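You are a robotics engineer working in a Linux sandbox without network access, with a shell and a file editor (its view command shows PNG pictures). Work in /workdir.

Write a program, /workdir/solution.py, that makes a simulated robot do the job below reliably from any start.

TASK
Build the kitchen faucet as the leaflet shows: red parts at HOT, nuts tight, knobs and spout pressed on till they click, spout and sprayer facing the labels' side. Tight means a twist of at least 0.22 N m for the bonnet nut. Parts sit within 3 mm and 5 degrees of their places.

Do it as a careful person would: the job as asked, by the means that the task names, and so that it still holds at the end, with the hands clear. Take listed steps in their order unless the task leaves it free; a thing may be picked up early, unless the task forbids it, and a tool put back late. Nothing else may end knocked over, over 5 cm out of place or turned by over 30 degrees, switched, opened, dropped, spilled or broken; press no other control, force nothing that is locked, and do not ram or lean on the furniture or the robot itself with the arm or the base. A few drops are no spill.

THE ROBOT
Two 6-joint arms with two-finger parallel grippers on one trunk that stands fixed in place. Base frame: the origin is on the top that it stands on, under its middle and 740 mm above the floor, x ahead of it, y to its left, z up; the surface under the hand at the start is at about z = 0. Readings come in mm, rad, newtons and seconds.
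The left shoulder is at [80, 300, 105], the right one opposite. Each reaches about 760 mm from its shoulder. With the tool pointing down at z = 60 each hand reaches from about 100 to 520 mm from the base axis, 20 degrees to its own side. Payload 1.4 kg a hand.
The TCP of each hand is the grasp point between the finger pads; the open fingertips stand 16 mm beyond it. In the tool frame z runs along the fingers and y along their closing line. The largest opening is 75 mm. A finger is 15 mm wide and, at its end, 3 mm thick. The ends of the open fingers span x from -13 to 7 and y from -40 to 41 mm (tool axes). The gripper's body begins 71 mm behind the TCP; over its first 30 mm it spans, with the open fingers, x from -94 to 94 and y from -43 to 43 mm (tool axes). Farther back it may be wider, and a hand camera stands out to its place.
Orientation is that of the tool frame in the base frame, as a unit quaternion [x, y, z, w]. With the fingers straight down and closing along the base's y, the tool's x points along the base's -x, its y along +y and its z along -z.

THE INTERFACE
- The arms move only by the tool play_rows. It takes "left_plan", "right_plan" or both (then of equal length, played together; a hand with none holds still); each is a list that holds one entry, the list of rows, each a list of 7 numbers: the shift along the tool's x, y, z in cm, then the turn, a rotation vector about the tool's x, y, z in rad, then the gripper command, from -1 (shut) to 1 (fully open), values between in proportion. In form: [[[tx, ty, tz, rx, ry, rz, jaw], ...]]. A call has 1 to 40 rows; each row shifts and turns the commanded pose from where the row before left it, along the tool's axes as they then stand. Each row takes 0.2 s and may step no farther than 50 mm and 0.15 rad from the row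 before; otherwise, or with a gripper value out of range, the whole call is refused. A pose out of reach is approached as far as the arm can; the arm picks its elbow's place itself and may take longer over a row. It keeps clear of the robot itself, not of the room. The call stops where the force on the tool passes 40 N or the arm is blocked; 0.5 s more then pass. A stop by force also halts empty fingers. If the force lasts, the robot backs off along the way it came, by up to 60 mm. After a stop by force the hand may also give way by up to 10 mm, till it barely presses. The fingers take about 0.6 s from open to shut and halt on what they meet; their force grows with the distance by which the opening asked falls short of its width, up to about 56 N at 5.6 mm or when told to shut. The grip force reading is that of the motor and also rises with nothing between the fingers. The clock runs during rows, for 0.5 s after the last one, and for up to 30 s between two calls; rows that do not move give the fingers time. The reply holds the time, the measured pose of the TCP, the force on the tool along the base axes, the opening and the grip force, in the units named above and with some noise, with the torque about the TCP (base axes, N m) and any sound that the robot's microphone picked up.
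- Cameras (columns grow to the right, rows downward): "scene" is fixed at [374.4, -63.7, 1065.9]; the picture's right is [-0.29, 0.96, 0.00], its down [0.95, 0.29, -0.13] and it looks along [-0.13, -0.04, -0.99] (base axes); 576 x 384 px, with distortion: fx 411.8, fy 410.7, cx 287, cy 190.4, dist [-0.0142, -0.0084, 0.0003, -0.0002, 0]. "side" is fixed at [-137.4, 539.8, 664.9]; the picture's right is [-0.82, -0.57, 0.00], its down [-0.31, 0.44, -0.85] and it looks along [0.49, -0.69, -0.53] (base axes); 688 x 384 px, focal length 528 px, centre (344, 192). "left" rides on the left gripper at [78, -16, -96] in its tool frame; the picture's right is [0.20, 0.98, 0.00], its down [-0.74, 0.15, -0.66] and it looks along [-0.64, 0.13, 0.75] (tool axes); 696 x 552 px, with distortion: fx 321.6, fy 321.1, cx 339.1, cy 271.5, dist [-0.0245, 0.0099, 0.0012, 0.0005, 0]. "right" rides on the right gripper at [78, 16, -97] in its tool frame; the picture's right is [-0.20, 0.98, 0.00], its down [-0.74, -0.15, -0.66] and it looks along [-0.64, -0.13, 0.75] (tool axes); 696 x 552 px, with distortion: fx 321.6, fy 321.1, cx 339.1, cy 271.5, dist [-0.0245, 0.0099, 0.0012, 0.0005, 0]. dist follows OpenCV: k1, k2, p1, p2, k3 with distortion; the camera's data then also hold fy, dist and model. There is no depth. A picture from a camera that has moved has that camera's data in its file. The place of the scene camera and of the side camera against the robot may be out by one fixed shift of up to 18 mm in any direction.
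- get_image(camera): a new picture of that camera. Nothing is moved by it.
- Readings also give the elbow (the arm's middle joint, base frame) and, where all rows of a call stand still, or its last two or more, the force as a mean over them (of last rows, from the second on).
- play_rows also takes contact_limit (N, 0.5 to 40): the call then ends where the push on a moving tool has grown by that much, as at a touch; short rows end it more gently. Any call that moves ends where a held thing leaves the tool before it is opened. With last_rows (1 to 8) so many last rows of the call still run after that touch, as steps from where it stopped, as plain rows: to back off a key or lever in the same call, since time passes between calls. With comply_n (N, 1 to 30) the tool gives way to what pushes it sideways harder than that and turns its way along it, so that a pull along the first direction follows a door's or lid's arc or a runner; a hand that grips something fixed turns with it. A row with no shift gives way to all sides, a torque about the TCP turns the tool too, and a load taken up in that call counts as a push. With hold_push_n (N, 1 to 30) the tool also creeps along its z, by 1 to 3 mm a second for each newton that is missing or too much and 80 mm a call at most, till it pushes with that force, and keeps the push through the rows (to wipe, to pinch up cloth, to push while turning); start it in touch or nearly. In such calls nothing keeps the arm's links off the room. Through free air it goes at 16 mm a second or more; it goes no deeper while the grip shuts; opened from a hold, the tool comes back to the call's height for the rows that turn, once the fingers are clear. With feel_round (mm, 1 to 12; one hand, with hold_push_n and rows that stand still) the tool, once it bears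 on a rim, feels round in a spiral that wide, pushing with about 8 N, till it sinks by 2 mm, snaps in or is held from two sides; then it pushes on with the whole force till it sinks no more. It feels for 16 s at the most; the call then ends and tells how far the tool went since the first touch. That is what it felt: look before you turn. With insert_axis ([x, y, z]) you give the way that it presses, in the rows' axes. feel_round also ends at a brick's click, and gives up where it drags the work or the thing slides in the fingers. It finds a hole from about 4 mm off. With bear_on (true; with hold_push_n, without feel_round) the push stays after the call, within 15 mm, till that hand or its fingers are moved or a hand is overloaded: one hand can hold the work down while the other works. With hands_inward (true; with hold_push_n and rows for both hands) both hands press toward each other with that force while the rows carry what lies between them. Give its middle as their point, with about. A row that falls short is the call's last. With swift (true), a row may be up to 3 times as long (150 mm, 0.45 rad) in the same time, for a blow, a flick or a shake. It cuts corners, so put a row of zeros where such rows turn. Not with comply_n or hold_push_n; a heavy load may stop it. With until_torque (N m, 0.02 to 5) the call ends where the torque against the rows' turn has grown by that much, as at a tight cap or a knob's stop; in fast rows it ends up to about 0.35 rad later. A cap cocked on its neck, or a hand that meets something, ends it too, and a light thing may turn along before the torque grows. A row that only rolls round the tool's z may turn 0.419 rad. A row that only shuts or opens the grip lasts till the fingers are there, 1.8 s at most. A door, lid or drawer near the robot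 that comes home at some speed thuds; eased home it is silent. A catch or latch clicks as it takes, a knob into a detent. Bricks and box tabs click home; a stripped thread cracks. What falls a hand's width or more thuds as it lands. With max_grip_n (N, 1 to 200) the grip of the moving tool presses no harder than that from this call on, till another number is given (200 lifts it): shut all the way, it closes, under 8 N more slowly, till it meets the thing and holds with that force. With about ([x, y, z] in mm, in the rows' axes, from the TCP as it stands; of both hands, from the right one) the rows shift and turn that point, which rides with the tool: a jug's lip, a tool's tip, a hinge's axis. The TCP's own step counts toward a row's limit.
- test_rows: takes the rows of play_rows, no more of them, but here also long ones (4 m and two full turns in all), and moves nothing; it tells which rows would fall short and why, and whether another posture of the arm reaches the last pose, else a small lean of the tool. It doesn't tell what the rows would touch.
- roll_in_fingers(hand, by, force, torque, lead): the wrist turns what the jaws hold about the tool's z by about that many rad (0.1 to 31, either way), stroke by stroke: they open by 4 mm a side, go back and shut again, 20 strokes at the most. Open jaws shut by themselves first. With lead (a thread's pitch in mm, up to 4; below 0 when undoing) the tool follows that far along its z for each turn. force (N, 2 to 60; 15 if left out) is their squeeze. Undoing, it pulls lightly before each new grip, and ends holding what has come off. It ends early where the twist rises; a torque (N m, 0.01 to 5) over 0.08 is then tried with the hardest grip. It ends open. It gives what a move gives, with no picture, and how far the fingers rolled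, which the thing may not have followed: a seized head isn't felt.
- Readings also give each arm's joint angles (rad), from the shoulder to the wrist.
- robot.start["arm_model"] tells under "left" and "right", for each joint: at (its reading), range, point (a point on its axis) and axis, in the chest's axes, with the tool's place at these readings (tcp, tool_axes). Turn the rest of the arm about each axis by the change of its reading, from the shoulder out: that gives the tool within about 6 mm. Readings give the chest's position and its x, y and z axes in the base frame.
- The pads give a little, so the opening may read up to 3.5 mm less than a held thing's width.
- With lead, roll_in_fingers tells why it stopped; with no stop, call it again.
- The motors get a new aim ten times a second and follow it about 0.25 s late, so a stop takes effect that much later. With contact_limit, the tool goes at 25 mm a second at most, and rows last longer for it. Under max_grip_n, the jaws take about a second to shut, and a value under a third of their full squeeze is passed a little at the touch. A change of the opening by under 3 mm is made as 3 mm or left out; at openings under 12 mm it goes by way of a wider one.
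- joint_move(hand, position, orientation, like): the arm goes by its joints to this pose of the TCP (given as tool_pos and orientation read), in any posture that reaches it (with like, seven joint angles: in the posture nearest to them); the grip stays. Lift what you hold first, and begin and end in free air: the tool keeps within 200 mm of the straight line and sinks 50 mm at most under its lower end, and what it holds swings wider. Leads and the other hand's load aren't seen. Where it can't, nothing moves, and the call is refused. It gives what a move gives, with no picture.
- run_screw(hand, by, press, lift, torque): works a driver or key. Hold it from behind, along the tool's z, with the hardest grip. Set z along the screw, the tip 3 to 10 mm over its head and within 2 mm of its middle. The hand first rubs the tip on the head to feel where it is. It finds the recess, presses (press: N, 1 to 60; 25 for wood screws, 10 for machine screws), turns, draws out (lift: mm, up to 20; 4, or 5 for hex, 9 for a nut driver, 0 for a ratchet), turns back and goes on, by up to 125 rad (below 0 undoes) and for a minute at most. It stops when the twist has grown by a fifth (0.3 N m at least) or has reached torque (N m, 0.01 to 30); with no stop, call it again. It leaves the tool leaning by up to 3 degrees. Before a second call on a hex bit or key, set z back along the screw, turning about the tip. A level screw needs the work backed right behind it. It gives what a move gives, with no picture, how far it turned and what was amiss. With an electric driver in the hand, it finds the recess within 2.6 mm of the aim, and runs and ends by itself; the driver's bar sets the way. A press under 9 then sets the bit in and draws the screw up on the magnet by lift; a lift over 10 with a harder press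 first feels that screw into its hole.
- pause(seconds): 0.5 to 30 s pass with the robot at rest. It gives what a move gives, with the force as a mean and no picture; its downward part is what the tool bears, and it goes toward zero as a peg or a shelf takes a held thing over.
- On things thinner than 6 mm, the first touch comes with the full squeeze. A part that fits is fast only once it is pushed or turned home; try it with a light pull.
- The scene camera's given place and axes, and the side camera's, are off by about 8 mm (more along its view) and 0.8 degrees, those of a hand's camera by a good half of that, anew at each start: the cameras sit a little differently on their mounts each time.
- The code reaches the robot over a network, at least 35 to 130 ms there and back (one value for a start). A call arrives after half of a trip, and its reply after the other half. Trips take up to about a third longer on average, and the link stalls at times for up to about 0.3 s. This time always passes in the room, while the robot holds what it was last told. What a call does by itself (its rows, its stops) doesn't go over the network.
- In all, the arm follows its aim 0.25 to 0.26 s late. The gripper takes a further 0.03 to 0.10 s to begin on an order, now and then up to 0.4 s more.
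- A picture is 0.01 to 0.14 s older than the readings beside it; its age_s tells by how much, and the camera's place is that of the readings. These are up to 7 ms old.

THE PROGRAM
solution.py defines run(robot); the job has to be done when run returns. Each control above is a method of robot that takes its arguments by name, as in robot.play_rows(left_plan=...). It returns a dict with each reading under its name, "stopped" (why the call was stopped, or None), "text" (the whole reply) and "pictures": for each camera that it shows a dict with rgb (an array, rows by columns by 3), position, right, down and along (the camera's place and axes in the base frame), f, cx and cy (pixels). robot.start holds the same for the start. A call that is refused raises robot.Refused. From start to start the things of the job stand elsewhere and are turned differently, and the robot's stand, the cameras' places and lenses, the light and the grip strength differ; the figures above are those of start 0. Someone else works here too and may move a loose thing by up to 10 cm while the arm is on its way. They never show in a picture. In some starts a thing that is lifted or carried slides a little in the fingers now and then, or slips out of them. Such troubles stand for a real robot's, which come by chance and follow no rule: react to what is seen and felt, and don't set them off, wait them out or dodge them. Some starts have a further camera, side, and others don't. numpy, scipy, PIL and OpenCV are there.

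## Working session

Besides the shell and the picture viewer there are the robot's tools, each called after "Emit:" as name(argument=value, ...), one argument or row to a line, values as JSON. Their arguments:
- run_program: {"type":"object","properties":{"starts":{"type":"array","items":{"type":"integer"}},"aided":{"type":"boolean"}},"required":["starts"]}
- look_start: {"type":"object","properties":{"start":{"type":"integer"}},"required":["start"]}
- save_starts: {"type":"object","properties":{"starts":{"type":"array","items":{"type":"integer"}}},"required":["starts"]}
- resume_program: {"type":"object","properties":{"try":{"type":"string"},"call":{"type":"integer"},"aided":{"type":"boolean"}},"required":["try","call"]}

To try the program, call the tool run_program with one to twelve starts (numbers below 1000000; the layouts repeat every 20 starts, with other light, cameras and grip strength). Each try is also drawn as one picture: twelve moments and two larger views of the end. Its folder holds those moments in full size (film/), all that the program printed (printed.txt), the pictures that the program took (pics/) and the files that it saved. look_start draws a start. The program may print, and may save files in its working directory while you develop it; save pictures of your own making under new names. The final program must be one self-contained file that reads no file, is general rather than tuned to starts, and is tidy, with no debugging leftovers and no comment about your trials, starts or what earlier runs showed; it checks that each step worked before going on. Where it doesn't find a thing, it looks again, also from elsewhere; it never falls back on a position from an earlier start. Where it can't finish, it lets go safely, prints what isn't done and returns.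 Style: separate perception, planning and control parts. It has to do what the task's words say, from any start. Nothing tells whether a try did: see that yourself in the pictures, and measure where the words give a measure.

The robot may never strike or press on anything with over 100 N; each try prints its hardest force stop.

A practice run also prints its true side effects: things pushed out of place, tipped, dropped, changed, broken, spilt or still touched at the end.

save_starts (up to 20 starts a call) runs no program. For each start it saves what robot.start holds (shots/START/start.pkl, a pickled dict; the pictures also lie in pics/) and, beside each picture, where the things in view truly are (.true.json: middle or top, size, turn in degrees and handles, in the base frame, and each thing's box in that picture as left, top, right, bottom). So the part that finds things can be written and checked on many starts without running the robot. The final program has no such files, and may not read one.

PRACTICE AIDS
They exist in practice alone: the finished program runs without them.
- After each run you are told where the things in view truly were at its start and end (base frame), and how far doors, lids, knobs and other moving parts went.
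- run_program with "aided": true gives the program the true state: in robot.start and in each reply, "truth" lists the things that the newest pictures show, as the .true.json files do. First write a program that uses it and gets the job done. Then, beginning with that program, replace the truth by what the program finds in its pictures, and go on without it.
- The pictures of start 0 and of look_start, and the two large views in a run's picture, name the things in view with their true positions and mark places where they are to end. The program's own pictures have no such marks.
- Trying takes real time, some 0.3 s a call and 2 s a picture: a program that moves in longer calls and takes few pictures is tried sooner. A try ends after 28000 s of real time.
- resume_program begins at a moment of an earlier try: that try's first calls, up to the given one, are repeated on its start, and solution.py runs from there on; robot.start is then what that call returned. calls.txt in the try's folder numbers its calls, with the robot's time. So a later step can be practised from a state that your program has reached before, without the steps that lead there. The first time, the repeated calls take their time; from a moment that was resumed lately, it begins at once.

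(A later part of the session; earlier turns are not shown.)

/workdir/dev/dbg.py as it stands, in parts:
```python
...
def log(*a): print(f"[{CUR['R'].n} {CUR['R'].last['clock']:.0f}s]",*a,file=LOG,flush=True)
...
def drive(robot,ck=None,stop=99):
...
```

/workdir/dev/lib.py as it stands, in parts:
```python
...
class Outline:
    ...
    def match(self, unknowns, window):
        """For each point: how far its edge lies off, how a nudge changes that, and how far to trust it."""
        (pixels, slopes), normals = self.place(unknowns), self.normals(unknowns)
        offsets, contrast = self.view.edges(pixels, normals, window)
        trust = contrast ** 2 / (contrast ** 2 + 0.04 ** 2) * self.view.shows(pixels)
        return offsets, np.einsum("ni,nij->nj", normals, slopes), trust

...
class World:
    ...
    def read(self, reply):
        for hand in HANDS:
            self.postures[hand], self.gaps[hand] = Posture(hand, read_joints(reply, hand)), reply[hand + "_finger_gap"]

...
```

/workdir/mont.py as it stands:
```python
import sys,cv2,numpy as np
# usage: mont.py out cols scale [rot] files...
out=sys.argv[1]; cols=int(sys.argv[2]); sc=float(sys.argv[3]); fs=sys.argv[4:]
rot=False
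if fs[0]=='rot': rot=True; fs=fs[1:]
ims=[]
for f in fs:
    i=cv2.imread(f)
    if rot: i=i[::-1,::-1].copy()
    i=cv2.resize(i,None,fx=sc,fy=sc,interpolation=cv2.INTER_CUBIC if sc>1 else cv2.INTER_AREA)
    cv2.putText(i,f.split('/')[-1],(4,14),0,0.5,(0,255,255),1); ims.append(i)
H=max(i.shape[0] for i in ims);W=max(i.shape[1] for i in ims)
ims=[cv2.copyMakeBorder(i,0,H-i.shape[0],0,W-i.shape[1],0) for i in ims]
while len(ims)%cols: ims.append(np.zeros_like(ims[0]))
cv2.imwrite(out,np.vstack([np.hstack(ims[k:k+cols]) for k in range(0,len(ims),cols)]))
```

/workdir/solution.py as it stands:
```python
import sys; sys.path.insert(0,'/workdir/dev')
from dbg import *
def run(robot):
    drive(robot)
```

Emit:
run_program(
  starts=[0,1,2,3],
)

```text
start 0: the program ran to its end; ended at 976 s after 540 calls; force stops 0; side effects: none; picture: runs/028_start0/film.png
truly, at the start (base frame, mm): deck plate middle [219.0, -155.0, 13.0], turned 130.0 degrees; red cartridge middle [63.0, -55.0, 27.0], turned 13.0 degrees; blue cartridge middle [349.0, 22.0, 27.0], turned -97.0 degrees; spout ring middle [233.0, -355.0, 8.0], turned -36.0 degrees; side sprayer middle [457.0, -458.0, 60.0], turned 77.0 degrees; bonnet nut middle [249.0, 62.0, 6.0], turned -86.0 degrees; red knob middle [441.0, -144.0, 19.0], turned -178.0 degrees; bonnet nut middle [363.0, 127.0, 6.0], turned -76.0 degrees; blue knob middle [452.0, 14.0, 19.0], turned 61.0 degrees; spout middle [352.0, -420.0, 101.0], turned 162.0 degrees; panel cover middle [345.0, 245.0, 30.0], turned -180.0 degrees; cover rest middle [345.0, 245.0, 9.0], turned -90.0 degrees; faucet leaflet middle [615.0, -228.0, 133.0], turned -91.0 degrees; parts holder middle [281.0, -461.0, 15.0], turned -108.0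 degrees; panel leaflet middle [614.0, 520.0, 133.0], turned -90.0 degrees
truly, at the end (base frame, mm): deck plate middle [374.0, -195.0, 58.0], turned 90.0 degrees; red cartridge middle [375.0, -94.0, 80.0], turned -92.0 degrees; blue cartridge middle [375.0, -297.0, 80.0], turned -90.0 degrees; spout ring middle [374.0, -195.0, 78.0], turned -5.0 degrees; side sprayer middle [369.0, -367.0, 89.0], turned -90.0 degrees; bonnet nut middle [375.0, -297.0, 77.0], turned -176.0 degrees; red knob middle [375.0, -94.0, 107.0], turned -133.0 degrees; blue knob middle [375.0, -297.0, 107.0], turned 94.0 degrees; spout middle [316.0, -196.0, 149.0], turned -89.0 degrees; parts holder middle [281.0, -461.0, 15.0], turned -108.0 degrees
DONE surveys 2 | face side sprayer: the side sprayer does not sit right

start 1: the program ran to its end; ended at 1101 s after 560 calls; force stops 1, the hardest at 45 N; side effects: none; picture: runs/028_start1/film.png
truly, at the start (base frame, mm): deck plate middle [294.0, -220.0, 13.0], turned -97.0 degrees; red cartridge middle [228.0, -32.0, 27.0], turned -85.0 degrees; blue cartridge middle [173.0, 104.0, 27.0], turned -179.0 degrees; spout ring middle [247.0, -477.0, 8.0], turned 165.0 degrees; side sprayer middle [167.0, -465.0, 60.0], turned 69.0 degrees; bonnet nut middle [192.0, -113.0, 6.0], turned 23.0 degrees; red knob middle [450.0, -18.0, 19.0], turned 15.0 degrees; bonnet nut middle [169.0, -44.0, 6.0], turned 59.0 degrees; blue knob middle [529.0, 84.0, 19.0], turned -4.0 degrees; spout middle [422.0, -382.0, 101.0], turned -161.0 degrees; panel cover middle [345.0, 245.0, 30.0], turned -180.0 degrees; cover rest middle [345.0, 245.0, 9.0], turned -90.0 degrees; faucet leaflet middle [606.0, -306.0, 133.0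], turned -90.0 degrees; parts holder middle [390.0, -458.0, 15.0], turned -71.0 degrees; panel leaflet middle [614.0, 520.0, 133.0], turned -90.0 degrees
truly, at the end (base frame, mm): deck plate middle [375.0, -194.0, 58.0], turned -90.0 degrees; red cartridge middle [375.0, -93.0, 80.0], turned -92.0 degrees; blue cartridge middle [173.0, 104.0, 27.0], turned -179.0 degrees; spout ring middle [247.0, -477.0, 8.0], turned 165.0 degrees; side sprayer middle [167.0, -465.0, 60.0], turned 69.0 degrees; bonnet nut middle [192.0, -113.0, 6.0], turned 23.0 degrees; red knob middle [450.0, -18.0, 19.0], turned 15.0 degrees; bonnet nut middle [169.0, -44.0, 6.0], turned 59.0 degrees; blue knob middle [529.0, 84.0, 19.0], turned -4.0 degrees; spout middle [423.0, -382.0, 101.0], turned -162.0 degrees; parts holder middle [390.0, -458.0, 15.0], turned -71.0 degrees
FAILED at 2 surveys 8 | seat deck plate: stopped in row 7 (right hand): the force on the tool passed its limit at 45 N (the readings a | seat red cartridge: the red cartridge does not go into its place | seat red cartridge: the red cartridge does not go into its place | seat blue cartridge: the blue cartridge is not to be seen | seat blue cartridge: the blue cartridge is not to be seen | seat blue cartridge: the blue cartridge is not to be seen | seat blue cartridge: the blue cartridge is not to be seen | seat blue cartridge: the blue cartridge is not to be seen | seat blue cartridge: the blue cartridge is not to be seen

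start 2: the program ran to its end; ended at 2092 s after 1063 calls; force stops 0; side effects: none; picture: runs/028_start2/film.png
truly, at the start (base frame, mm): deck plate middle [207.0, -86.0, 13.0], turned -91.0 degrees; red cartridge middle [272.0, -175.0, 27.0], turned -4.0 degrees; blue cartridge middle [500.0, 38.0, 27.0], turned 62.0 degrees; spout ring middle [228.0, -394.0, 8.0], turned -53.0 degrees; side sprayer middle [329.0, -431.0, 60.0], turned -169.0 degrees; bonnet nut middle [83.0, 9.0, 6.0], turned -129.0 degrees; red knob middle [444.0, 139.0, 19.0], turned -117.0 degrees; bonnet nut middle [220.0, 124.0, 6.0], turned -86.0 degrees; blue knob middle [573.0, 193.0, 19.0], turned 135.0 degrees; spout middle [429.0, -284.0, 101.0], turned 175.0 degrees; panel cover middle [345.0, 345.0, 30.0], turned -180.0 degrees; parts holder middle [369.0, -340.0, 15.0], turned -95.0 degrees; cover rest middle [345.0, 345.0, 9.0], turned -90.0 degrees; faucet leaflet middle [595.0, -216.0, 133.0], turned -85.0 degrees; panel leaflet middle [614.0, 620.0, 133.0], turned -90.0 degrees
truly, at the end (base frame, mm): deck plate middle [375.0, -95.0, 58.0], turned -90.0 degrees; blue cartridge middle [375.0, -197.0, 80.0], turned 88.0 degrees; spout ring middle [375.0, -96.0, 78.0], turned 107.0 degrees; side sprayer middle [329.0, -431.0, 60.0], turned -169.0 degrees; bonnet nut middle [375.0, -197.0, 77.0], turned 5.0 degrees; red knob middle [375.0, 7.0, 107.0], turned -33.0 degrees; bonnet nut middle [375.0, 7.0, 77.0], turned -26.0 degrees; blue knob middle [375.0, -197.0, 107.0], turned 89.0 degrees; spout middle [327.0, -263.0, 90.0], turned 170.0 degrees; panel cover middle [345.0, 345.0, 30.0], turned -180.0 degrees; cover rest middle [345.0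, 345.0, 9.0], turned -90.0 degrees; parts holder middle [371.0, -339.0, 15.0], turned -93.0 degrees
FAILED at 12 surveys 10 | seat deck plate: the deck plate does not sit right | seat blue cartridge: the fingers met something at the blue cartridge | seat blue cartridge: the fingers met something at the blue cartridge | seat red knob: the fingers met something at the red knob | seat red knob: the fingers met something at the red knob | seat red knob: the fingers met something at the red knob | seat red knob: the fingers met something at the red knob | seat red knob: the fingers met something at the red knob | seat spout ring: the fingers met something at the spout ring | seat spout: the spout is not where it was | seat spout: the spout is not where it was | seat spout: the spout is not where it was | seat spout: the

start 3: the program ran to its end; ended at 3494 s after 1748 calls; force stops 0; side effects: faucet sprayer is still touched; picture: runs/028_start3/film.png
truly, at the start (base frame, mm): deck plate middle [183.0, -95.0, 13.0], turned -136.0 degrees; red cartridge middle [355.0, 224.0, 27.0], turned 99.0 degrees; blue cartridge middle [210.0, 213.0, 27.0], turned -21.0 degrees; spout ring middle [195.0, -291.0, 8.0], turned 132.0 degrees; side sprayer middle [289.0, -357.0, 60.0], turned 148.0 degrees; bonnet nut middle [274.0, 262.0, 6.0], turned 23.0 degrees; red knob middle [316.0, 120.0, 19.0], turned 88.0 degrees; bonnet nut middle [191.0, 156.0, 6.0], turned -161.0 degrees; blue knob middle [440.0, 251.0, 19.0], turned 20.0 degrees; spout middle [387.0, -250.0, 100.0], turned -178.0 degrees; parts holder middle [334.0, -313.0, 15.0], turned -88.0 degrees; panel cover middle [295.0, 395.0, 30.0], turned -180.0 degrees; cover rest middle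 [295.0, 395.0, 9.0], turned -90.0 degrees; faucet leaflet middle [564.0, -47.0, 133.0], turned -90.0 degrees; panel leaflet middle [564.0, 670.0, 133.0], turned -90.0 degrees
truly, at the end (base frame, mm): deck plate middle [325.0, -46.0, 58.0], turned -89.0 degrees; red cartridge middle [325.0, 57.0, 80.0], turned 88.0 degrees; blue cartridge middle [325.0, -146.0, 80.0], turned -92.0 degrees; spout ring middle [325.0, -45.0, 78.0], turned 58.0 degrees; side sprayer middle [270.0, -316.0, 109.0], turned -87.0 degrees; bonnet nut middle [325.0, 57.0, 77.0], turned -62.0 degrees; red knob middle [325.0, 57.0, 107.0], turned 89.0 degrees; bonnet nut middle [325.0, -147.0, 77.0], turned 124.0 degrees; blue knob middle [325.0, -146.0, 107.0], turned -6.0 degrees; spout middle [266.0, -43.0, 149.0], turned -92.0 degrees; parts holder middle [336.0, -311.0, 15.0], turned -87.0 degrees; faucet leaflet middle [564.0, -47.0, 133.0], turned -90.0 degrees; panel cover middle [295.0, 395.0, 30.0], turned -180.0 degrees; cover rest middle [295.0, 395.0, 9.0], turned -90.0 degrees
FAILED at 16 surveys 6 | seat deck plate: a pose is out of reach | seat deck plate: the deck plate does not go into its place | seat deck plate: the deck plate does not go into its place | seat deck plate: the deck plate does not go into its place | seat bonnet nut: the fingers met something at the bonnet nut | seat bonnet nut: the fingers met something at the bonnet nut | seat bonnet nut: the fingers met something at the bonnet nut | seat bonnet nut: the fingers met something at the bonnet nut | seat bonnet nut: the fingers met something at the bonnet nut | seat side sprayer: the side sprayer does not go into its place | seat side sprayer: the side sprayer does not go into its place | seat side sprayer: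 the side sp
```

```bash
cd /workdir
cat > lg <<'E'
#!/usr/bin/env python3
import sys,re,glob
d=glob.glob('/workdir/runs/'+sys.argv[1])[0];a,b=int(sys.argv[2]),int(sys.argv[3]);fl=' '.join(sys.argv[4:])
for l in open(d+'/log.txt'):
    m=re.match(r'\[(\d+) (\d+)s\]\s*(.*)',l)
    if not m or not a<=int(m[1])<=b: continue
    t=m[3]
    if 'e' in fl and not re.match(r'!!|STEP|MISS|find|>>.*(limit|left the|heard|short|block)',t): continue
    if re.match('route|settled|bear 0|yaw|stock',t) and not any(k in fl and t.startswith(w) for k,w in dict(r='route',t='settled',b='bear',y='yaw',k='stock').items()): continue
    if t.startswith('see'):
        if 's' not in fl: continue
        t=re.sub(r'(\w+ )?(\w{3})\w* ([\d.]+)/[\d.]+ ([\d.]+)mm ([\d.]+)d',lambda m:f'{m[2]} {m[3][1:]} {m[4]}/{m[5]}',t)
    t=t.replace('the force on the tool changed by as much as was asked; the commanded pose now lies on the row\'s line, as far along as the tool got','touch').replace('; the commanded pose is now the measured one','').replace('stopped in ','').replace(' hand)',')')
    print(m[1],t[:(400 if 'w' in fl else 170)])
E
chmod +x lg; ./lg 028_start1 0 330 e; echo; ./lg 028_start1 31 75 s r k w
```

```text
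0 STEP 0 seat deck plate
31 find spout 0.47
31 find side sprayer 0.47
31 find red cartridge 0.0
31 find blue cartridge 0.0
31 find bonnet nut 0.0
31 find spout ring 0.43
31 MISSING ['red cartridge', 'blue cartridge', 'bonnet nut']
43 >> row 7 (right): the force on the tool passed its limit at 45 N (the readings are from after the stop)
43 !! seat deck plate: row 7 (right): the force on the tool passed its limit at 45 N (the readings are from after the stop)
122 STEP 1 seat red cartridge
152 find spout 0.48
152 find red cartridge 0.5
152 find blue cartridge 0.0
152 MISSING ['blue cartridge']
222 !! seat red cartridge: the red cartridge does not go into its place
299 !! seat red cartridge: the red cartridge does not go into its place

31 find spout 0.47
31 find side sprayer 0.47
31 find red cartridge 0.0
31 find blue cartridge 0.0
31 find bonnet nut 0.0
31 find spout ring 0.43
31 stock body [374.5 -197.9] -0 | holder [388.2 -461.1] 108 | spout [439.9 -441.7] -71 | deck plate [293.4 -222.1] 173 | red knob [450.4 -20.8] 0 | blue knob [529.8 81.8] -0 | side sprayer [161.0 -465.5] 159 | bonnet nut [192.1 -116.3] -0 | spout ring [245.8 -479.2] 0
31 MISSING ['red cartridge', 'blue cartridge', 'bonnet nut']
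31 route r [40, 31, 10] 0.7s
34 see bod .77 1.9/0.2; nut .81 0.4/0.0; pla .80 0.8/0.1; pla .81 1.3/0.7
34 route r [10] 0.0s
37 see bod .77 0.6/0.1; nut .87 0.2/0.0; pla .82 0.2/0.1; pla .83 0.2/0.4
39 felt [-1.4 0.2 -0.0] [-0.1 0.1 0.3] F [0.2, -0.5, 1.3]
39 reached deck plate right cost 2.2 pitch 10 head 83 goal 1 miss [-1.4 0.2 -0.0]
40 gap 53.6 58.1
42 see r pla .76 0.9/4.2; pla .75 0.9/4.3; nut .83 1.1/0.1
42 route r [-4, -2, 18, -1] 0.4s
43 >> row 7 (right): the force on the tool passed its limit at 45 N (the readings are from after the stop)
43 !! seat deck plate: row 7 (right): the force on the tool passed its limit at 45 N (the readings are from after the stop)
44 route r [-6] 0.2s
46 see r pla .35 1.1/2.2; pla .76 5.5/7.7; bod .75 1.5/0.2; nut .85 0.5/0.0
49 felt [0.8 0.1 2.0] [-0.1 -0.4 0.8] F [0.3, 1.2, 0.5]
53 see bod .83 1.0/0.1; pla .78 4.7/1.2; pla .75 4.4/1.2
54 route r [21] 0.0s
56 see bod .79 0.5/0.1; nut .88 0.2/0.0; pla .79 0.1/0.2; pla .80 0.2/0.5
56 route r [21] 0.0s
62 see r pla .78 0.2/0.1; pla .79 0.1/0.2
67 felt [0.0 -0.3 0.7] [0.1 -0.1 0.5] F [-0.9, -0.9, 0.0]
67 reached deck plate right cost 0.9 pitch 10 head 91 goal 1 miss [0.0 -0.3 0.7]
68 gap 53.3 57.8
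70 see r pla .78 1.5/0.5; pla .76 0.4/0.2
70 route r [21, -1] 0.2s
72 see r pla .74 0.3/0.2; pla .74 0.3/0.3
```

```bash
cd /workdir && ls runs/028_start1/pics | head -30 | tr '\n' ' '; python3 mont.py tmp/a.png 3 0.62 runs/028_start1/pics/000_scene.png $(ls runs/028_start1/pics/*_left.png | sed -n '3,4p') $(ls runs/028_start1/pics/*_right.png | sed -n '3p;5p') runs/028_start1/pics/000_side.png
```

```text
000_left.json 000_left.png 000_right.json 000_right.png 000_scene.json 000_scene.png 000_side.json 000_side.png 004_left.json 004_left.png 007_left.json 007_left.png 009_left.json 009_left.png 011_left.json 011_left.png 014_left.json 014_left.png 016_left.json 016_left.png 020_right.json 020_right.png 023_right.json 023_right.png 025_right.json 025_right.png 029_right.json 029_right.png 031_right.json 031_right.png 
```

View /workdir/tmp/a.png

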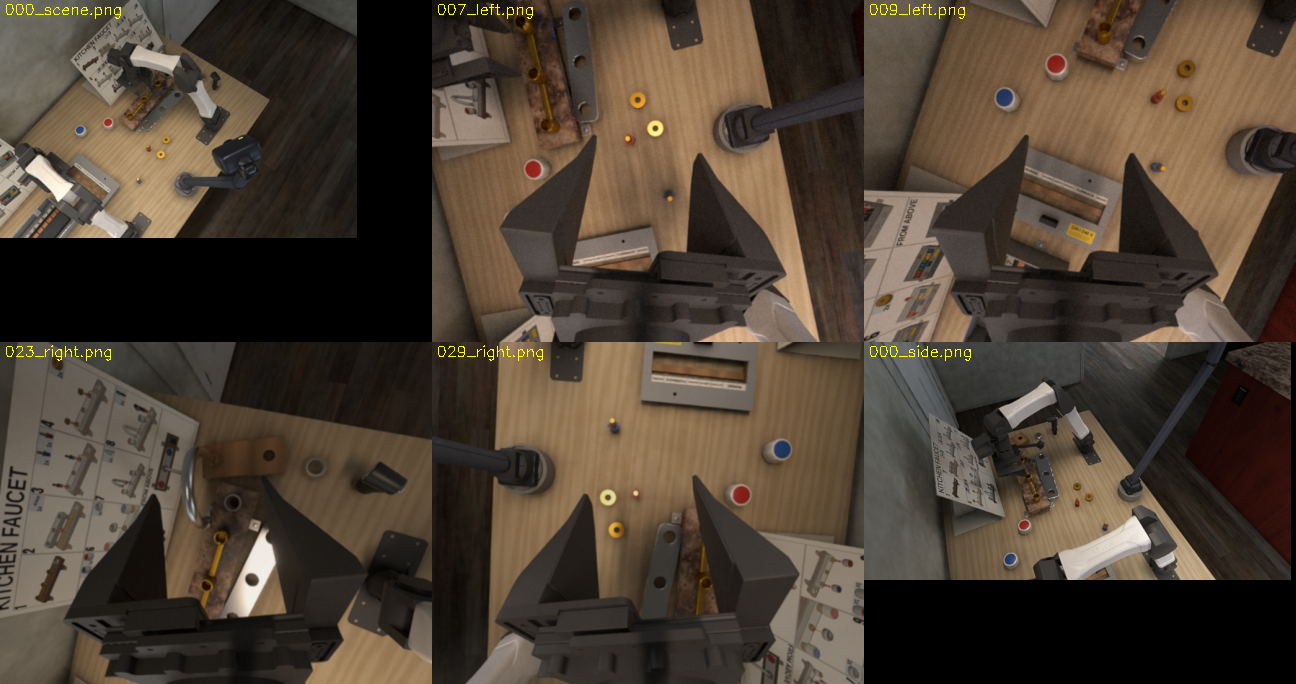

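```bash
cd /workdir && ./lg 028_start1 152 222 y s | cut -c1-150 | head -42; echo; ./lg 028_start2 0 2000 e | cut -c1-110; echo;  ./lg 028_start3 0 2000 e | cut -c1-110
```

```text
152 find spout 0.48
152 find red cartridge 0.5
152 find blue cartridge 0.0
152 MISSING ['blue cartridge']
154 yaw red cartridge was 29 now -175 true [] -1 -4 -4 -4 -4 -2 0 2 1 1 1 -2 -3 -3 -2 -2 -1 -0 1 0 0 -1 -0 2 4 5 8 7 3 1
154 see bod .70 2.4/0.3; pla .74 0.2/0.6; nut .86 0.2/0.0; nut .72 0.8/0.1; car .63 0.5/0.3; car .66 0.8/6.9; car .68 0.2/2.3
156 yaw red cartridge was -172 now -172 true [] 8 5 2 1 -1 -2 0 1 0 1 0 -2 -1 -1 -2 -2 -1 -1 -0 1 1 -0 -1 -3 -2 -3 0 4 5 8
156 see bod .63 0.4/0.1; pla .63 0.1/0.1; nut .80 0.3/0.1; nut .72 0.1/0.1; car .64 0.2/0.2; car .67 0.1/0.3
162 yaw red cartridge was -172 now -172 true [] 8 4 3 1 -1 0 -0 0 0 -0 -1 -1 -2 -2 -2 -1 -1 0 1 1 1 -1 -2 -2 -2 -2 2 5 5 7
162 see bod .63 0.5/0.1; pla .50 0.1/0.0; nut .77 0.7/0.0; nut .73 0.4/0.1; car .72 0.5/0.1; car .72 0.6/0.4
168 felt [0.8 0.2 -1.2] [-0.3 -0.1 -0.0] F [-2.6, -1.6, -0.2]
168 reached red cartridge right cost 0.4 pitch 20 head 8 goal 1 miss [0.8 0.2 -1.2]
169 gap 11.1 58.0
171 yaw red cartridge was -171 now -171 true [] 9 6 4 2 0 1 2 2 -0 -3 -3 -2 -3 -2 -3 -2 -1 -1 -0 2 2 1 -0 -0 -1 -1 2 4 6 10
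171 see r car .75 2.0/1.2; car .78 3.3/1.5; bod .64 0.5/0.1; pla .50 0.1/0.0; nut .78 0.5/0.1; nut .73 0.2/0.1
173 yaw red cartridge was -178 now -178 true [] 10 6 4 2 -1 -0 1 1 -1 -4 -4 -5 -5 -4 -4 -2 -2 -2 -1 2 2 1 -0 0 -1 0 2 4 7 10
173 see r car .81 0.2/0.2; car .76 1.5/0.5; bod .57 2.4/0.2; pla .78 0.6/0.5; kno .78 0.3/0.0
178 yaw red cartridge was -179 now -179 true [] 10 6 3 2 0 0 2 1 -1 -3 -4 -5 -5 -4 -4 -3 -2 -1 -0 2 2 0 -1 -1 -3 -1 1 4 6 10
178 see r car .79 0.2/0.3; car .81 0.5/0.7; bod .56 0.8/0.1; pla .79 0.2/0.1; kno .75 0.2/0.0
182 yaw red cartridge was -179 now -179 true [] 10 6 4 2 0 1 2 2 -1 -3 -4 -4 -5 -4 -4 -3 -2 -1 -0 2 2 1 -1 -1 -2 -1 1 3 6 10
182 see r car .79 0.1/0.2; car .82 0.6/0.7; bod .59 0.2/0.0; pla .82 0.1/0.1; kno .77 0.0/0.0
186 >> row 5 (right): touch
187 >> row 2 (right): touch
187 felt [-6.5 0.9 30.4] [1.1 -2.0 0.9] F [-1.2, -1.9, 0.1]
189 >> row 3 (right): touch
190 >> row 3 (right): touch
190 felt [-7.9 1.5 28.5] [1.2 -2.3 0.6] F [0.4, -0.6, 0.8]
192 >> row 4 (right): touch
193 >> row 3 (right): touch
193 felt [-10.0 0.6 28.4] [1.5 -2.6 0.1] F [0.5, -0.5, 0.9]
197 felt [0.7 0.2 4.4] [0.4 -0.6 0.3] F [-1.5, -0.9, 4.2]
202 yaw red cartridge was -180 now -180 true [] 10 7 4 3 0 0 2 2 -1 -3 -4 -4 -5 -4 -4 -3 -2 -1 -0 2 2 1 -1 -1 -2 -1 2 4 7 11
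202 see r car .82 0.1/0.1; car .79 1.0/0.7; bod .58 0.6/0.1; pla .82 0.1/0.0; kno .77 0.1/0.0
206 yaw red cartridge was -179 now -179 true [] 10 6 4 3 1 1 1 2 -1 -4 -4 -4 -5 -4 -4 -2 -2 -1 -1 2 2 1 -1 -1 -2 -1 1 4 7 10
206 see r car .83 0.1/0.1; car .80 0.9/0.6; bod .59 0.2/0.0; pla .81 0.1/0.0; kno .78 0.1/0.0
210 >> row 5 (right): touch
211 >> row 2 (right): touch
211 felt [-6.0 0.7 29.0] [1.2 -1.6 0.7] F [-2.3, -0.9, -1.0]
213 >> row 3 (right): touch
214 >> row 4 (right): touch
214 felt [-9.0 -1.3 28.1] [2.3 -4.0 -0.1] F [0.3, 0.1, 0.9]
216 >> row 3 (right): touch

0 STEP 0 seat deck plate
31 find red cartridge 0.5
58 !! seat deck plate: the deck plate does not sit right
92 find red cartridge 0.46
120 STEP 1 seat red cartridge
154 STEP 2 seat blue cartridge
164 !! seat blue cartridge: the fingers met something at the blue cartridge
213 !! seat blue cartridge: the fingers met something at the blue cartridge
280 STEP 3 seat bonnet nut
314 STEP 4 tighten bonnet nut
366 STEP 5 seat bonnet nut
410 STEP 6 tighten bonnet nut
472 STEP 7 seat red knob
488 !! seat red knob: the fingers met something at the red knob
537 !! seat red knob: the fingers met something at the red knob
584 !! seat red knob: the fingers met something at the red knob
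632 !! seat red knob: the fingers met something at the red knob
681 !! seat red knob: the fingers met something at the red knob
685 >> right hand out of reach, approached as far as the arm can: row 1 (row 1: the arm can't take that pose f
765 STEP 8 press red knob
782 >> heard: snap
787 STEP 9 seat blue knob
827 STEP 10 press blue knob
848 >> heard: snap
853 STEP 11 seat spout ring
866 !! seat spout ring: the fingers met something at the spout ring
867 >> left hand out of reach, approached as far as the arm can: row 2 (row 2: joint 4 at its end (1 is at the
967 STEP 12 seat spout
1016 !! seat spout: the spout is not where it was
1019 !! seat spout: the spout is not where it was
1022 !! seat spout: the spout is not where it was
1025 !! seat spout: the spout is not where it was
1028 !! seat spout: the spout is not where it was
1031 !! seat spout: the spout is not where it was

0 STEP 0 seat deck plate
31 find blue cartridge 0.41
52 >> left hand out of reach, approached as far as the arm can: row 2 (row 2: joint 4 at its end (1 is at the 
60 !! seat deck plate: a pose is out of reach
143 !! seat deck plate: the deck plate does not go into its place
225 !! seat deck plate: the deck plate does not go into its place
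305 !! seat deck plate: the deck plate does not go into its place
358 STEP 1 seat red cartridge
423 STEP 2 seat blue cartridge
453 STEP 3 seat bonnet nut
468 !! seat bonnet nut: the fingers met something at the bonnet nut
532 STEP 4 tighten bonnet nut
591 STEP 5 seat bonnet nut
606 !! seat bonnet nut: the fingers met something at the bonnet nut
654 !! seat bonnet nut: the fingers met something at the bonnet nut
701 !! seat bonnet nut: the fingers met something at the bonnet nut
750 !! seat bonnet nut: the fingers met something at the bonnet nut
829 STEP 6 tighten bonnet nut
888 STEP 7 seat red knob
917 STEP 8 press red knob
930 >> heard: snap
935 STEP 9 seat blue knob
965 STEP 10 press blue knob
983 >> heard: snap
988 STEP 11 seat spout ring
1017 STEP 12 seat spout
1060 STEP 13 face spout
1107 STEP 14 press spout
1126 >> heard: snap
1132 STEP 15 face spout
1132 STEP 16 seat side sprayer
1147 >> right hand out of reach, approached as far as the arm can: row 7 (row 7: joint 4 at its end (1 is at t
1197 !! seat side sprayer: the side sprayer does not go into its place
1247 !! seat side sprayer: the side sprayer does not go into its place
1297 !! seat side sprayer: the side sprayer does not go into its place
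1347 !! seat side sprayer: the side sprayer does not go into its place
1397 !! seat side sprayer: the side sprayer does not go into its place
1447 !! seat side sprayer: the side sprayer does not go into its place
1497 !! parking: the side sprayer does not go into its place
1547 !! parking: the side sprayer does not go into its place
1597 !! parking: the side sprayer does not go into its place
1647 !! parking: the side sprayer does not go into its place
1698 !! parking: the side sprayer does not go into its place
1748 !! parking: the side sprayer does not go into its place
```

```bash
cd /workdir && cat > crop <<'E'
#!/usr/bin/env python3
# crop cols scale x0 y0 x1 y1 RUN n n n  -> tmp/a.png from overlay jpgs
import sys,cv2,numpy as np,glob
cols,sc=int(sys.argv[1]),float(sys.argv[2]);b=[int(a) for a in sys.argv[3:7]];ims=[];run=None
for a in sys.argv[7:]:
    if '_' in a: run=a;continue
    i=cv2.imread(f'/workdir/runs/{run}/o{int(a):04d}.jpg')[b[1]:b[3],b[0]:b[2]]
    i=cv2.resize(i,None,fx=sc,fy=sc,interpolation=cv2.INTER_AREA if sc<1 else cv2.INTER_CUBIC);cv2.putText(i,run[:3]+run[9:]+':'+a,(4,14),0,0.5,(0,255,255),1);ims.append(i)
while len(ims)%cols: ims.append(np.zeros_like(ims[0]))
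cv2.imwrite('/workdir/tmp/a.png',np.vstack([np.hstack(ims[k:k+cols]) for k in range(0,len(ims),cols)]))
E
chmod +x crop; ./lg 028_start3 31 125 s r| cut -c1-120 | head -60; ./crop 3 0.55 350 450 1100 1104 028_start1 122 171 182 028_start3 $(ls runs/028_start3/o*.jpg | sed 's/.*o0*//;s/.jpg//' | awk '$1>95' | head -1) $(ls runs/028_start3/o*.jpg | sed 's/.*o0*//;s/.jpg//' | awk '$1>1140' | sed -n '1p;4p')
```

```text
31 find blue cartridge 0.41
31 route l [40, 21] 0.9s
34 see l pla .83 2.8/0.2; pla .83 2.9/0.3
34 route l [21] 0.0s
38 see l pla .83 0.5/0.1; pla .84 0.5/0.2
41 felt [0.1 -0.0 -0.1] [-0.4 -0.0 0.1] F [0.7, 0.9, 0.1]
41 reached deck plate left cost 0.8 pitch 10 head -136 goal 1 miss [0.1 -0.0 -0.1]
42 gap 53.5 52.9
44 see l pla .78 0.4/1.9; pla .78 1.1/2.0
44 route l [-7, -6, 21, 22] 0.7s
46 see l pla .47 0.8/2.7; pla .51 11.2/2.5; pla .38 31.7/26.4; spo .66 3.1/0.2
51 see l pla .44 0.7/2.5; pla .78 3.5/14.2
52 >> left hand out of reach, approached as far as the arm can: row 2 (row 2: joint 4 at its end (1 is at the shoulder);
55 see l pla .76 0.3/0.3; pla .76 0.3/0.4
59 >> row 1 (left): touch
60 >> row 3 (left): touch
60 felt [-18.1 -29.4 46.4] [-12.7 2.9 2.9] F [-1.7, 2.4, -2.1]
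60 !! seat deck plate: a pose is out of reach
60 route l [-2, 40] 0.3s
62 see l pla .74 0.2/0.8; pla .74 0.2/0.8; bod .86 1.0/0.6
66 felt [-2.1 -2.0 1.8] [-0.2 0.2 0.1] F [-0.4, -3.5, 3.9]
70 see l pla .83 10.5/0.2; pla .80 10.8/0.4
72 route l [22] 0.0s
74 see bod .87 1.3/0.1; pla .85 1.5/0.1; pla .86 1.6/0.1
74 route l [21] 0.0s
80 see bod .86 0.2/0.1; pla .85 0.3/0.0; pla .85 0.5/0.1
87 felt [-0.6 0.4 -1.5] [0.3 0.1 -0.0] F [-0.2, -0.7, -0.3]
87 reached deck plate left cost 0.8 pitch 10 head -90 goal 1 miss [-0.6 0.4 -1.5]
88 gap 53.5 52.4
90 see l pla .77 1.2/0.3; pla .77 1.4/0.8; bod .84 1.2/0.2
90 route l [21, 22] 0.4s
92 see l pla .48 2.3/1.4; pla .78 6.0/1.3; spo .73 1.3/0.1
97 see l pla .82 0.5/0.2; pla .81 0.7/0.2; spo .72 1.4/0.1
101 see l pla .83 0.1/0.0; pla .83 0.2/0.1; spo .70 0.3/0.0
105 >> row 3 (left): touch
106 >> row 2 (left): touch
107 >> row 5 (left): touch
108 >> row 2 (left): touch
108 felt [-0.8 -5.0 12.2] [-1.0 -0.4 0.0] F [-2.6, 4.0, -2.2]
110 >> row 2 (left): touch
111 >> row 2 (left): touch
111 felt [-1.2 -5.8 12.3] [-1.3 -0.3 -0.2] F [-0.4, 0.3, 0.4]
113 >> row 2 (left): touch
114 >> row 2 (left): touch
114 felt [-1.3 -6.9 12.5] [-1.2 -0.3 0.0] F [-1.8, 2.0, -2.1]
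116 >> row 2 (left): touch
117 >> row 2 (left): touch
117 felt [-1.1 -8.5 12.5] [-1.5 -0.6 -0.1] F [0.5, -1.5, -0.3]
122 see l pla .83 0.2/1.3; pla .83 0.4/1.4; spo .67 0.7/0.1[ WARN:0@0.013] global loadsave.cpp:275 findDecoder imread_('/workdir/runs/028_start1/o0122.jpg'): can't open/read file: check file path/integrity
Traceback (most recent call last):
  File "/workdir/./crop", line 7, in <module>
    i=cv2.imread(f'/workdir/runs/{run}/o{int(a):04d}.jpg')[b[1]:b[3],b[0]:b[2]]
      ~~~~~~~~~~~~~~~~~~~~~~~~~~~~~~~~~~~~~~~~~~~~~~~~~~~~^^^^^^^^^^^^^^^^^^^^^
TypeError: 'NoneType' object is not subscriptable
```

View /workdir/tmp/a.png

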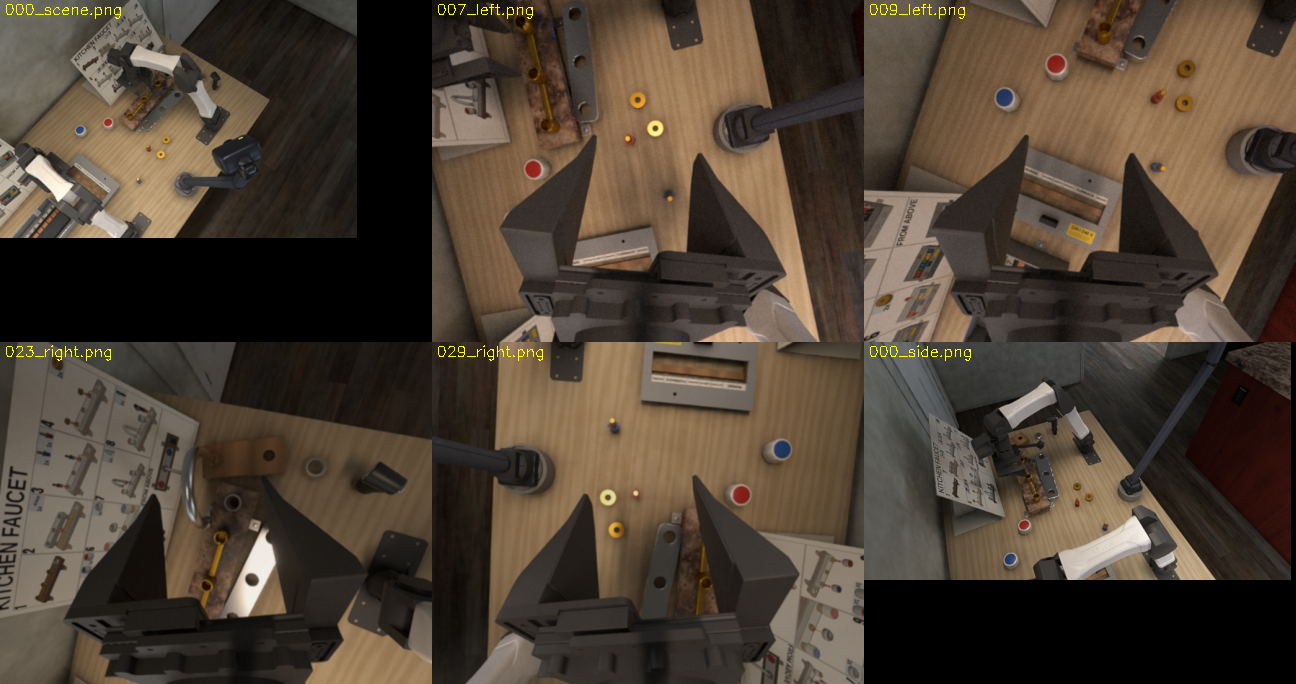

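```bash
cd /workdir && python3 - <<'E'
s=open('crop').read()
s=s.replace("    i=cv2.imread(f'/workdir/runs/{run}/o{int(a):04d}.jpg')","    f=min(glob.glob(f'/workdir/runs/{run}/o*.jpg'),key=lambda f:abs(int(f[-8:-4])-int(a)-.1));a=f[-8:-4]\n    i=cv2.imread(f)")
s=s.replace("ims=[];run=None","ims=[];run=None\nimport os\nif os.path.exists('/workdir/tmp/a.png'): os.remove('/workdir/tmp/a.png')")
open('crop','w').write(s)
E
./crop 3 0.6 350 450 1100 1104 028_start1 171 182 028_start3 46 101 1140 1155; ./lg 028_start3 1132 1175 s | cut -c1-130
```

```text
1132 left spout [0.4 0.8 0.3 -1.8]
1132 STEP 15 face spout
1132 STEP 16 seat side sprayer
1134 see hol .82 1.0/0.2; spr .56 0.9/2.0; spr .59 0.9/2.4
1140 see hol .83 0.5/0.1; spr .50 0.7/1.5; spr .57 0.8/2.2
1145 felt [-0.5 -1.0 -0.2] [-0.0 0.2 -0.0] F [1.3, 0.8, 0.8]
1145 reached side sprayer right cost 0.8 pitch 10 head -124 goal 0 miss [-0.5 -1.0 -0.2]
1146 gap 28.7 52.4
1147 >> right hand out of reach, approached as far as the arm can: row 7 (row 7: joint 4 at its end (1 is at the shoulder); short 
1148 see r spr .66 1.6/1.2; spr .66 1.8/1.2; hol .84 1.3/0.1
1150 see r spr .71 0.3/0.3; spr .70 0.4/1.1; bod .78 1.0/0.1; kno .80 0.2/0.0; hol .69 1.4/0.1
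1155 see r spr .69 0.1/0.3; spr .70 0.2/0.6; bod .74 0.6/0.1; pla .81 0.1/0.0; kno .73 0.2/0.1; hol .66 0.2/0.0
1159 see r spr .69 0.1/0.1; spr .69 0.1/0.1; bod .76 0.3/0.0; pla .81 0.1/0.0; kno .78 0.0/0.0; hol .66 0.1/0.1
1163 >> row 4 (right): touch
1164 >> row 2 (right): touch
1164 felt [-5.3 -5.7 32.2] [-1.0 -0.3 -0.3] F [-0.5, 1.0, 0.1]
1166 >> row 3 (right): touch
1167 >> row 3 (right): touch
1167 felt [-9.8 -7.1 32.4] [-0.7 -0.2 -0.5] F [-0.3, 0.1, -0.4]
1169 >> row 3 (right): touch
1170 >> row 3 (right): touch
1170 felt [-9.6 -6.5 32.3] [-0.4 -0.8 -0.6] F [-1.5, -0.9, -0.9]
1172 >> row 4 (right): touch
1173 >> row 3 (right): touch
1173 felt [-9.8 -7.2 32.1] [-0.1 -1.1 0.2] F [-0.4, 0.0, -1.4]
```

View /workdir/tmp/a.png

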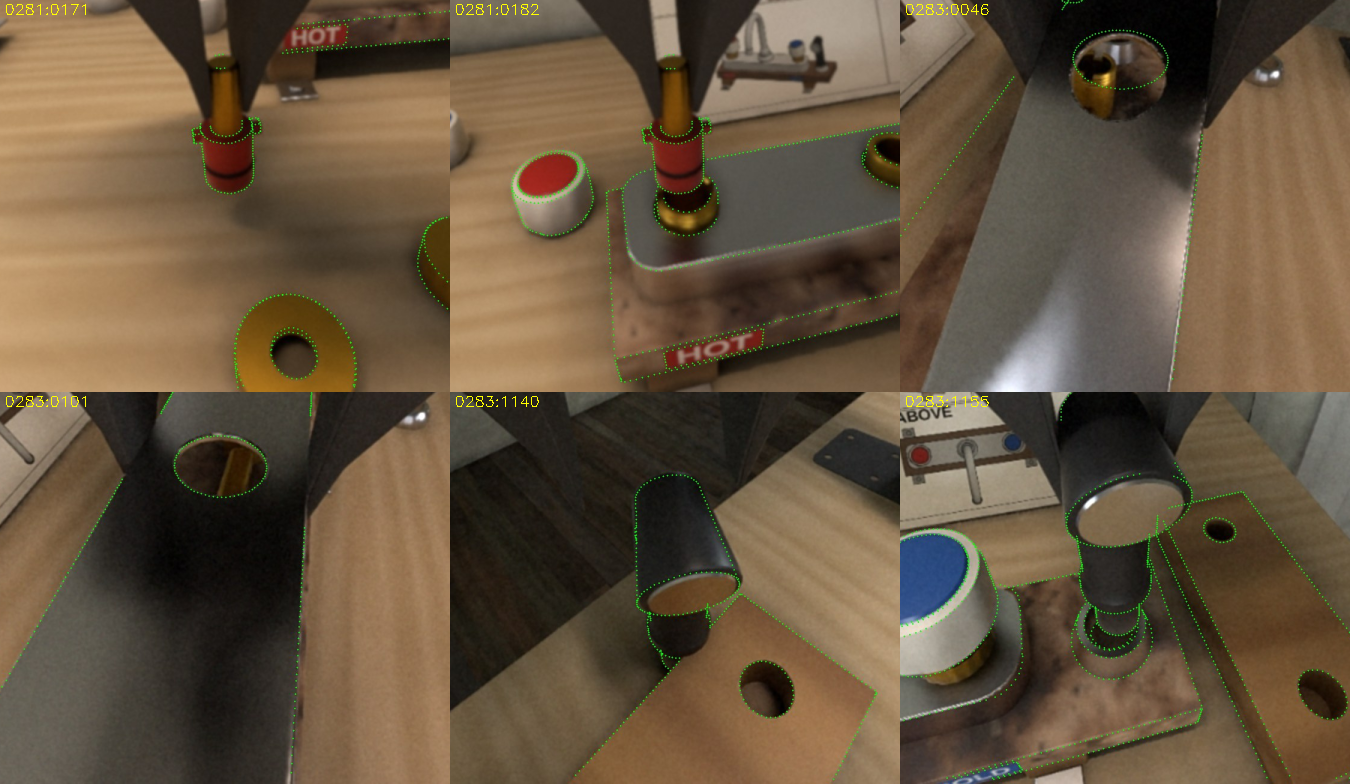

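```bash
cd /workdir && ./lg 028_start2 154 165 s | cut -c1-130; ./lg 028_start2 472 489 s| cut -c1-130; ./lg 028_start2 853 868 s w| cut -c1-260; ./lg 028_start2 967 1020 s | cut -c1-130; ./lg 028_start3 591 607 s | cut -c1-130;  ./lg 028_start2 45 58 s | cut -c1-130; ./crop 3 0.45 200 300 1200 1104 028_start2 58 160 480 860 1016 028_start3 600
```

```text
154 left red cartridge [0.2 0.1 0.1 -0.0]
154 STEP 2 seat blue cartridge
157 see r kno .56 4.7/0.4; car .77 1.4/1.5; car .80 1.9/2.3
161 see r kno .43 0.0/0.0; car .79 1.6/0.7; car .77 1.6/3.4
164 felt [-0.5 -0.6 -4.0] [-0.5 0.4 0.1] F [-0.1, -1.0, -0.6]
164 !! seat blue cartridge: the fingers met something at the blue cartridge
472 left bonnet nut [0.2 -0.1 0.5 0.0]
472 STEP 7 seat red knob
477 see bod .76 1.1/0.1; pla .54 0.0/0.0; car .86 0.0/0.0; nut .73 0.4/0.0; kno .65 3.0/0.3; kno .65 3.3/5.9
483 see bod .71 1.4/0.1; pla .68 0.0/0.0; car .85 0.0/0.0; nut .56 0.0/0.0; kno .63 0.0/2.6; kno .57 0.2/10.3
488 felt [-2.3 1.0 -3.2] [0.1 0.4 -0.1] F [-3.7, 0.7, -0.1]
488 !! seat red knob: the fingers met something at the red knob
853 left blue knob [0.2 1.3 0.3 0.0]
853 STEP 11 seat spout ring
855 see bod .78 0.6/0.1; hol .87 0.6/0.6; spr .55 0.7/0.2; rin .81 0.5/0.0; rin .81 0.6/0.3
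861 see bod .72 0.4/0.1; hol .91 1.5/0.2; spr .58 1.2/0.4; rin .75 0.8/0.1; rin .74 0.6/0.3
865 >> row 1 (right): touch
866 felt [3.7 0.8 -2.3] [-0.6 0.3 -0.5] F [-1.6, 0.7, -1.3]
866 !! seat spout ring: the fingers met something at the spout ring
867 >> left hand out of reach, approached as far as the arm can: row 2 (row 2: joint 4 at its end (1 is at the shoulder); short by 7.0 mm and 0.0 rad)
967 left spout ring [0.9 -0.7 0.4 0.0]
967 STEP 12 seat spout
969 see r kno .84 0.3/0.1; spr .72 0.4/0.0; spo .61 0.6/0.1; spo .31 3.6/12.4
976 see bod .73 0.9/0.1; pla .71 0.1/0.0; kno .78 0.4/0.2; hol .83 0.6/0.1; spr .70 0.0/0.1; spo .63 0.2/0.1; spo .62 0.3/0.1
981 felt [0.9 -0.4 1.0] [-0.2 -0.4 0.1] F [1.3, -0.5, 0.8]
981 reached spout right cost 2.3 pitch 29 head -113 goal 20 miss [0.9 -0.4 1.0]
982 gap 18.9 55.1
984 see spo .66 0.5/0.6; spo .67 0.8/0.7; bod .63 1.9/0.2; kno .75 0.2/0.1; hol .78 1.5/0.7
986 see spo .71 0.6/0.4; spo .81 1.5/0.6; kno .88 2.6/0.3; kno .93 0.1/0.0
991 see spo .74 0.3/0.1; spo .77 0.7/0.3; bod .42 0.0/0.0; kno .88 0.9/0.1; kno .89 0.2/0.0
995 see spo .77 0.2/0.1; spo .81 0.9/0.4; bod .32 0.0/0.0; kno .87 1.4/0.1; kno .90 0.1/0.0
999 >> row 5 (right): touch
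1000 >> row 3 (right): touch
1000 felt [0.8 1.3 31.3] [1.9 -3.4 0.1] F [-0.2, 0.8, -0.4]
1002 >> row 4 (right): touch
1003 >> row 2 (right): touch
1003 felt [-4.1 -4.0 31.3] [0.2 -3.1 -0.0] F [-1.6, 0.6, -1.2]
1005 >> row 3 (right): touch
1007 >> row 4 (right): touch
1007 felt [-5.5 14.4 27.4] [6.2 -1.3 1.5] F [-1.3, 0.7, 0.9]
1011 >> row 4 (right): touch
1011 felt [-7.1 15.7 26.4] [5.9 -1.1 1.7] F [-0.5, 0.7, -0.3]
1016 see spo .14 0.2/0.5; spo .31 5.1/7.5; spo .22 15.4/6.7
1016 !! seat spout: the spout is not where it was
1019 see spo .20 0.3/0.8; spo .22 4.8/8.2; spo .33 18.6/14.9
1019 !! seat spout: the spout is not where it was
591 left bonnet nut [0.4 0.2 0.1 0.0]
591 STEP 5 seat bonnet nut
595 see l kno .77 1.2/0.1; nut .85 1.3/0.0; nut .86 1.3/3.9
601 see l kno .77 0.6/0.1; nut .88 0.4/0.0; nut .88 0.5/4.9
606 felt [-3.9 0.2 -2.6] [-0.0 0.5 -0.2] F [-1.9, 0.8, -0.2]
606 !! seat bonnet nut: the fingers met something at the bonnet nut
48 see r pla .81 0.1/0.1; pla .81 0.1/0.1
51 see r pla .80 0.1/0.1; pla .81 0.1/0.1
53 felt [0.2 0.4 2.6] [0.1 -0.3 -0.1] F [0.4, 0.3, -0.1]
57 see bod .75 3.6/0.5; pla .89 3.4/0.9; pla .90 3.4/1.1
58 left deck plate [0.4 3.4 0.9 0.3]
58 !! seat deck plate: the deck plate does not sit right
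```

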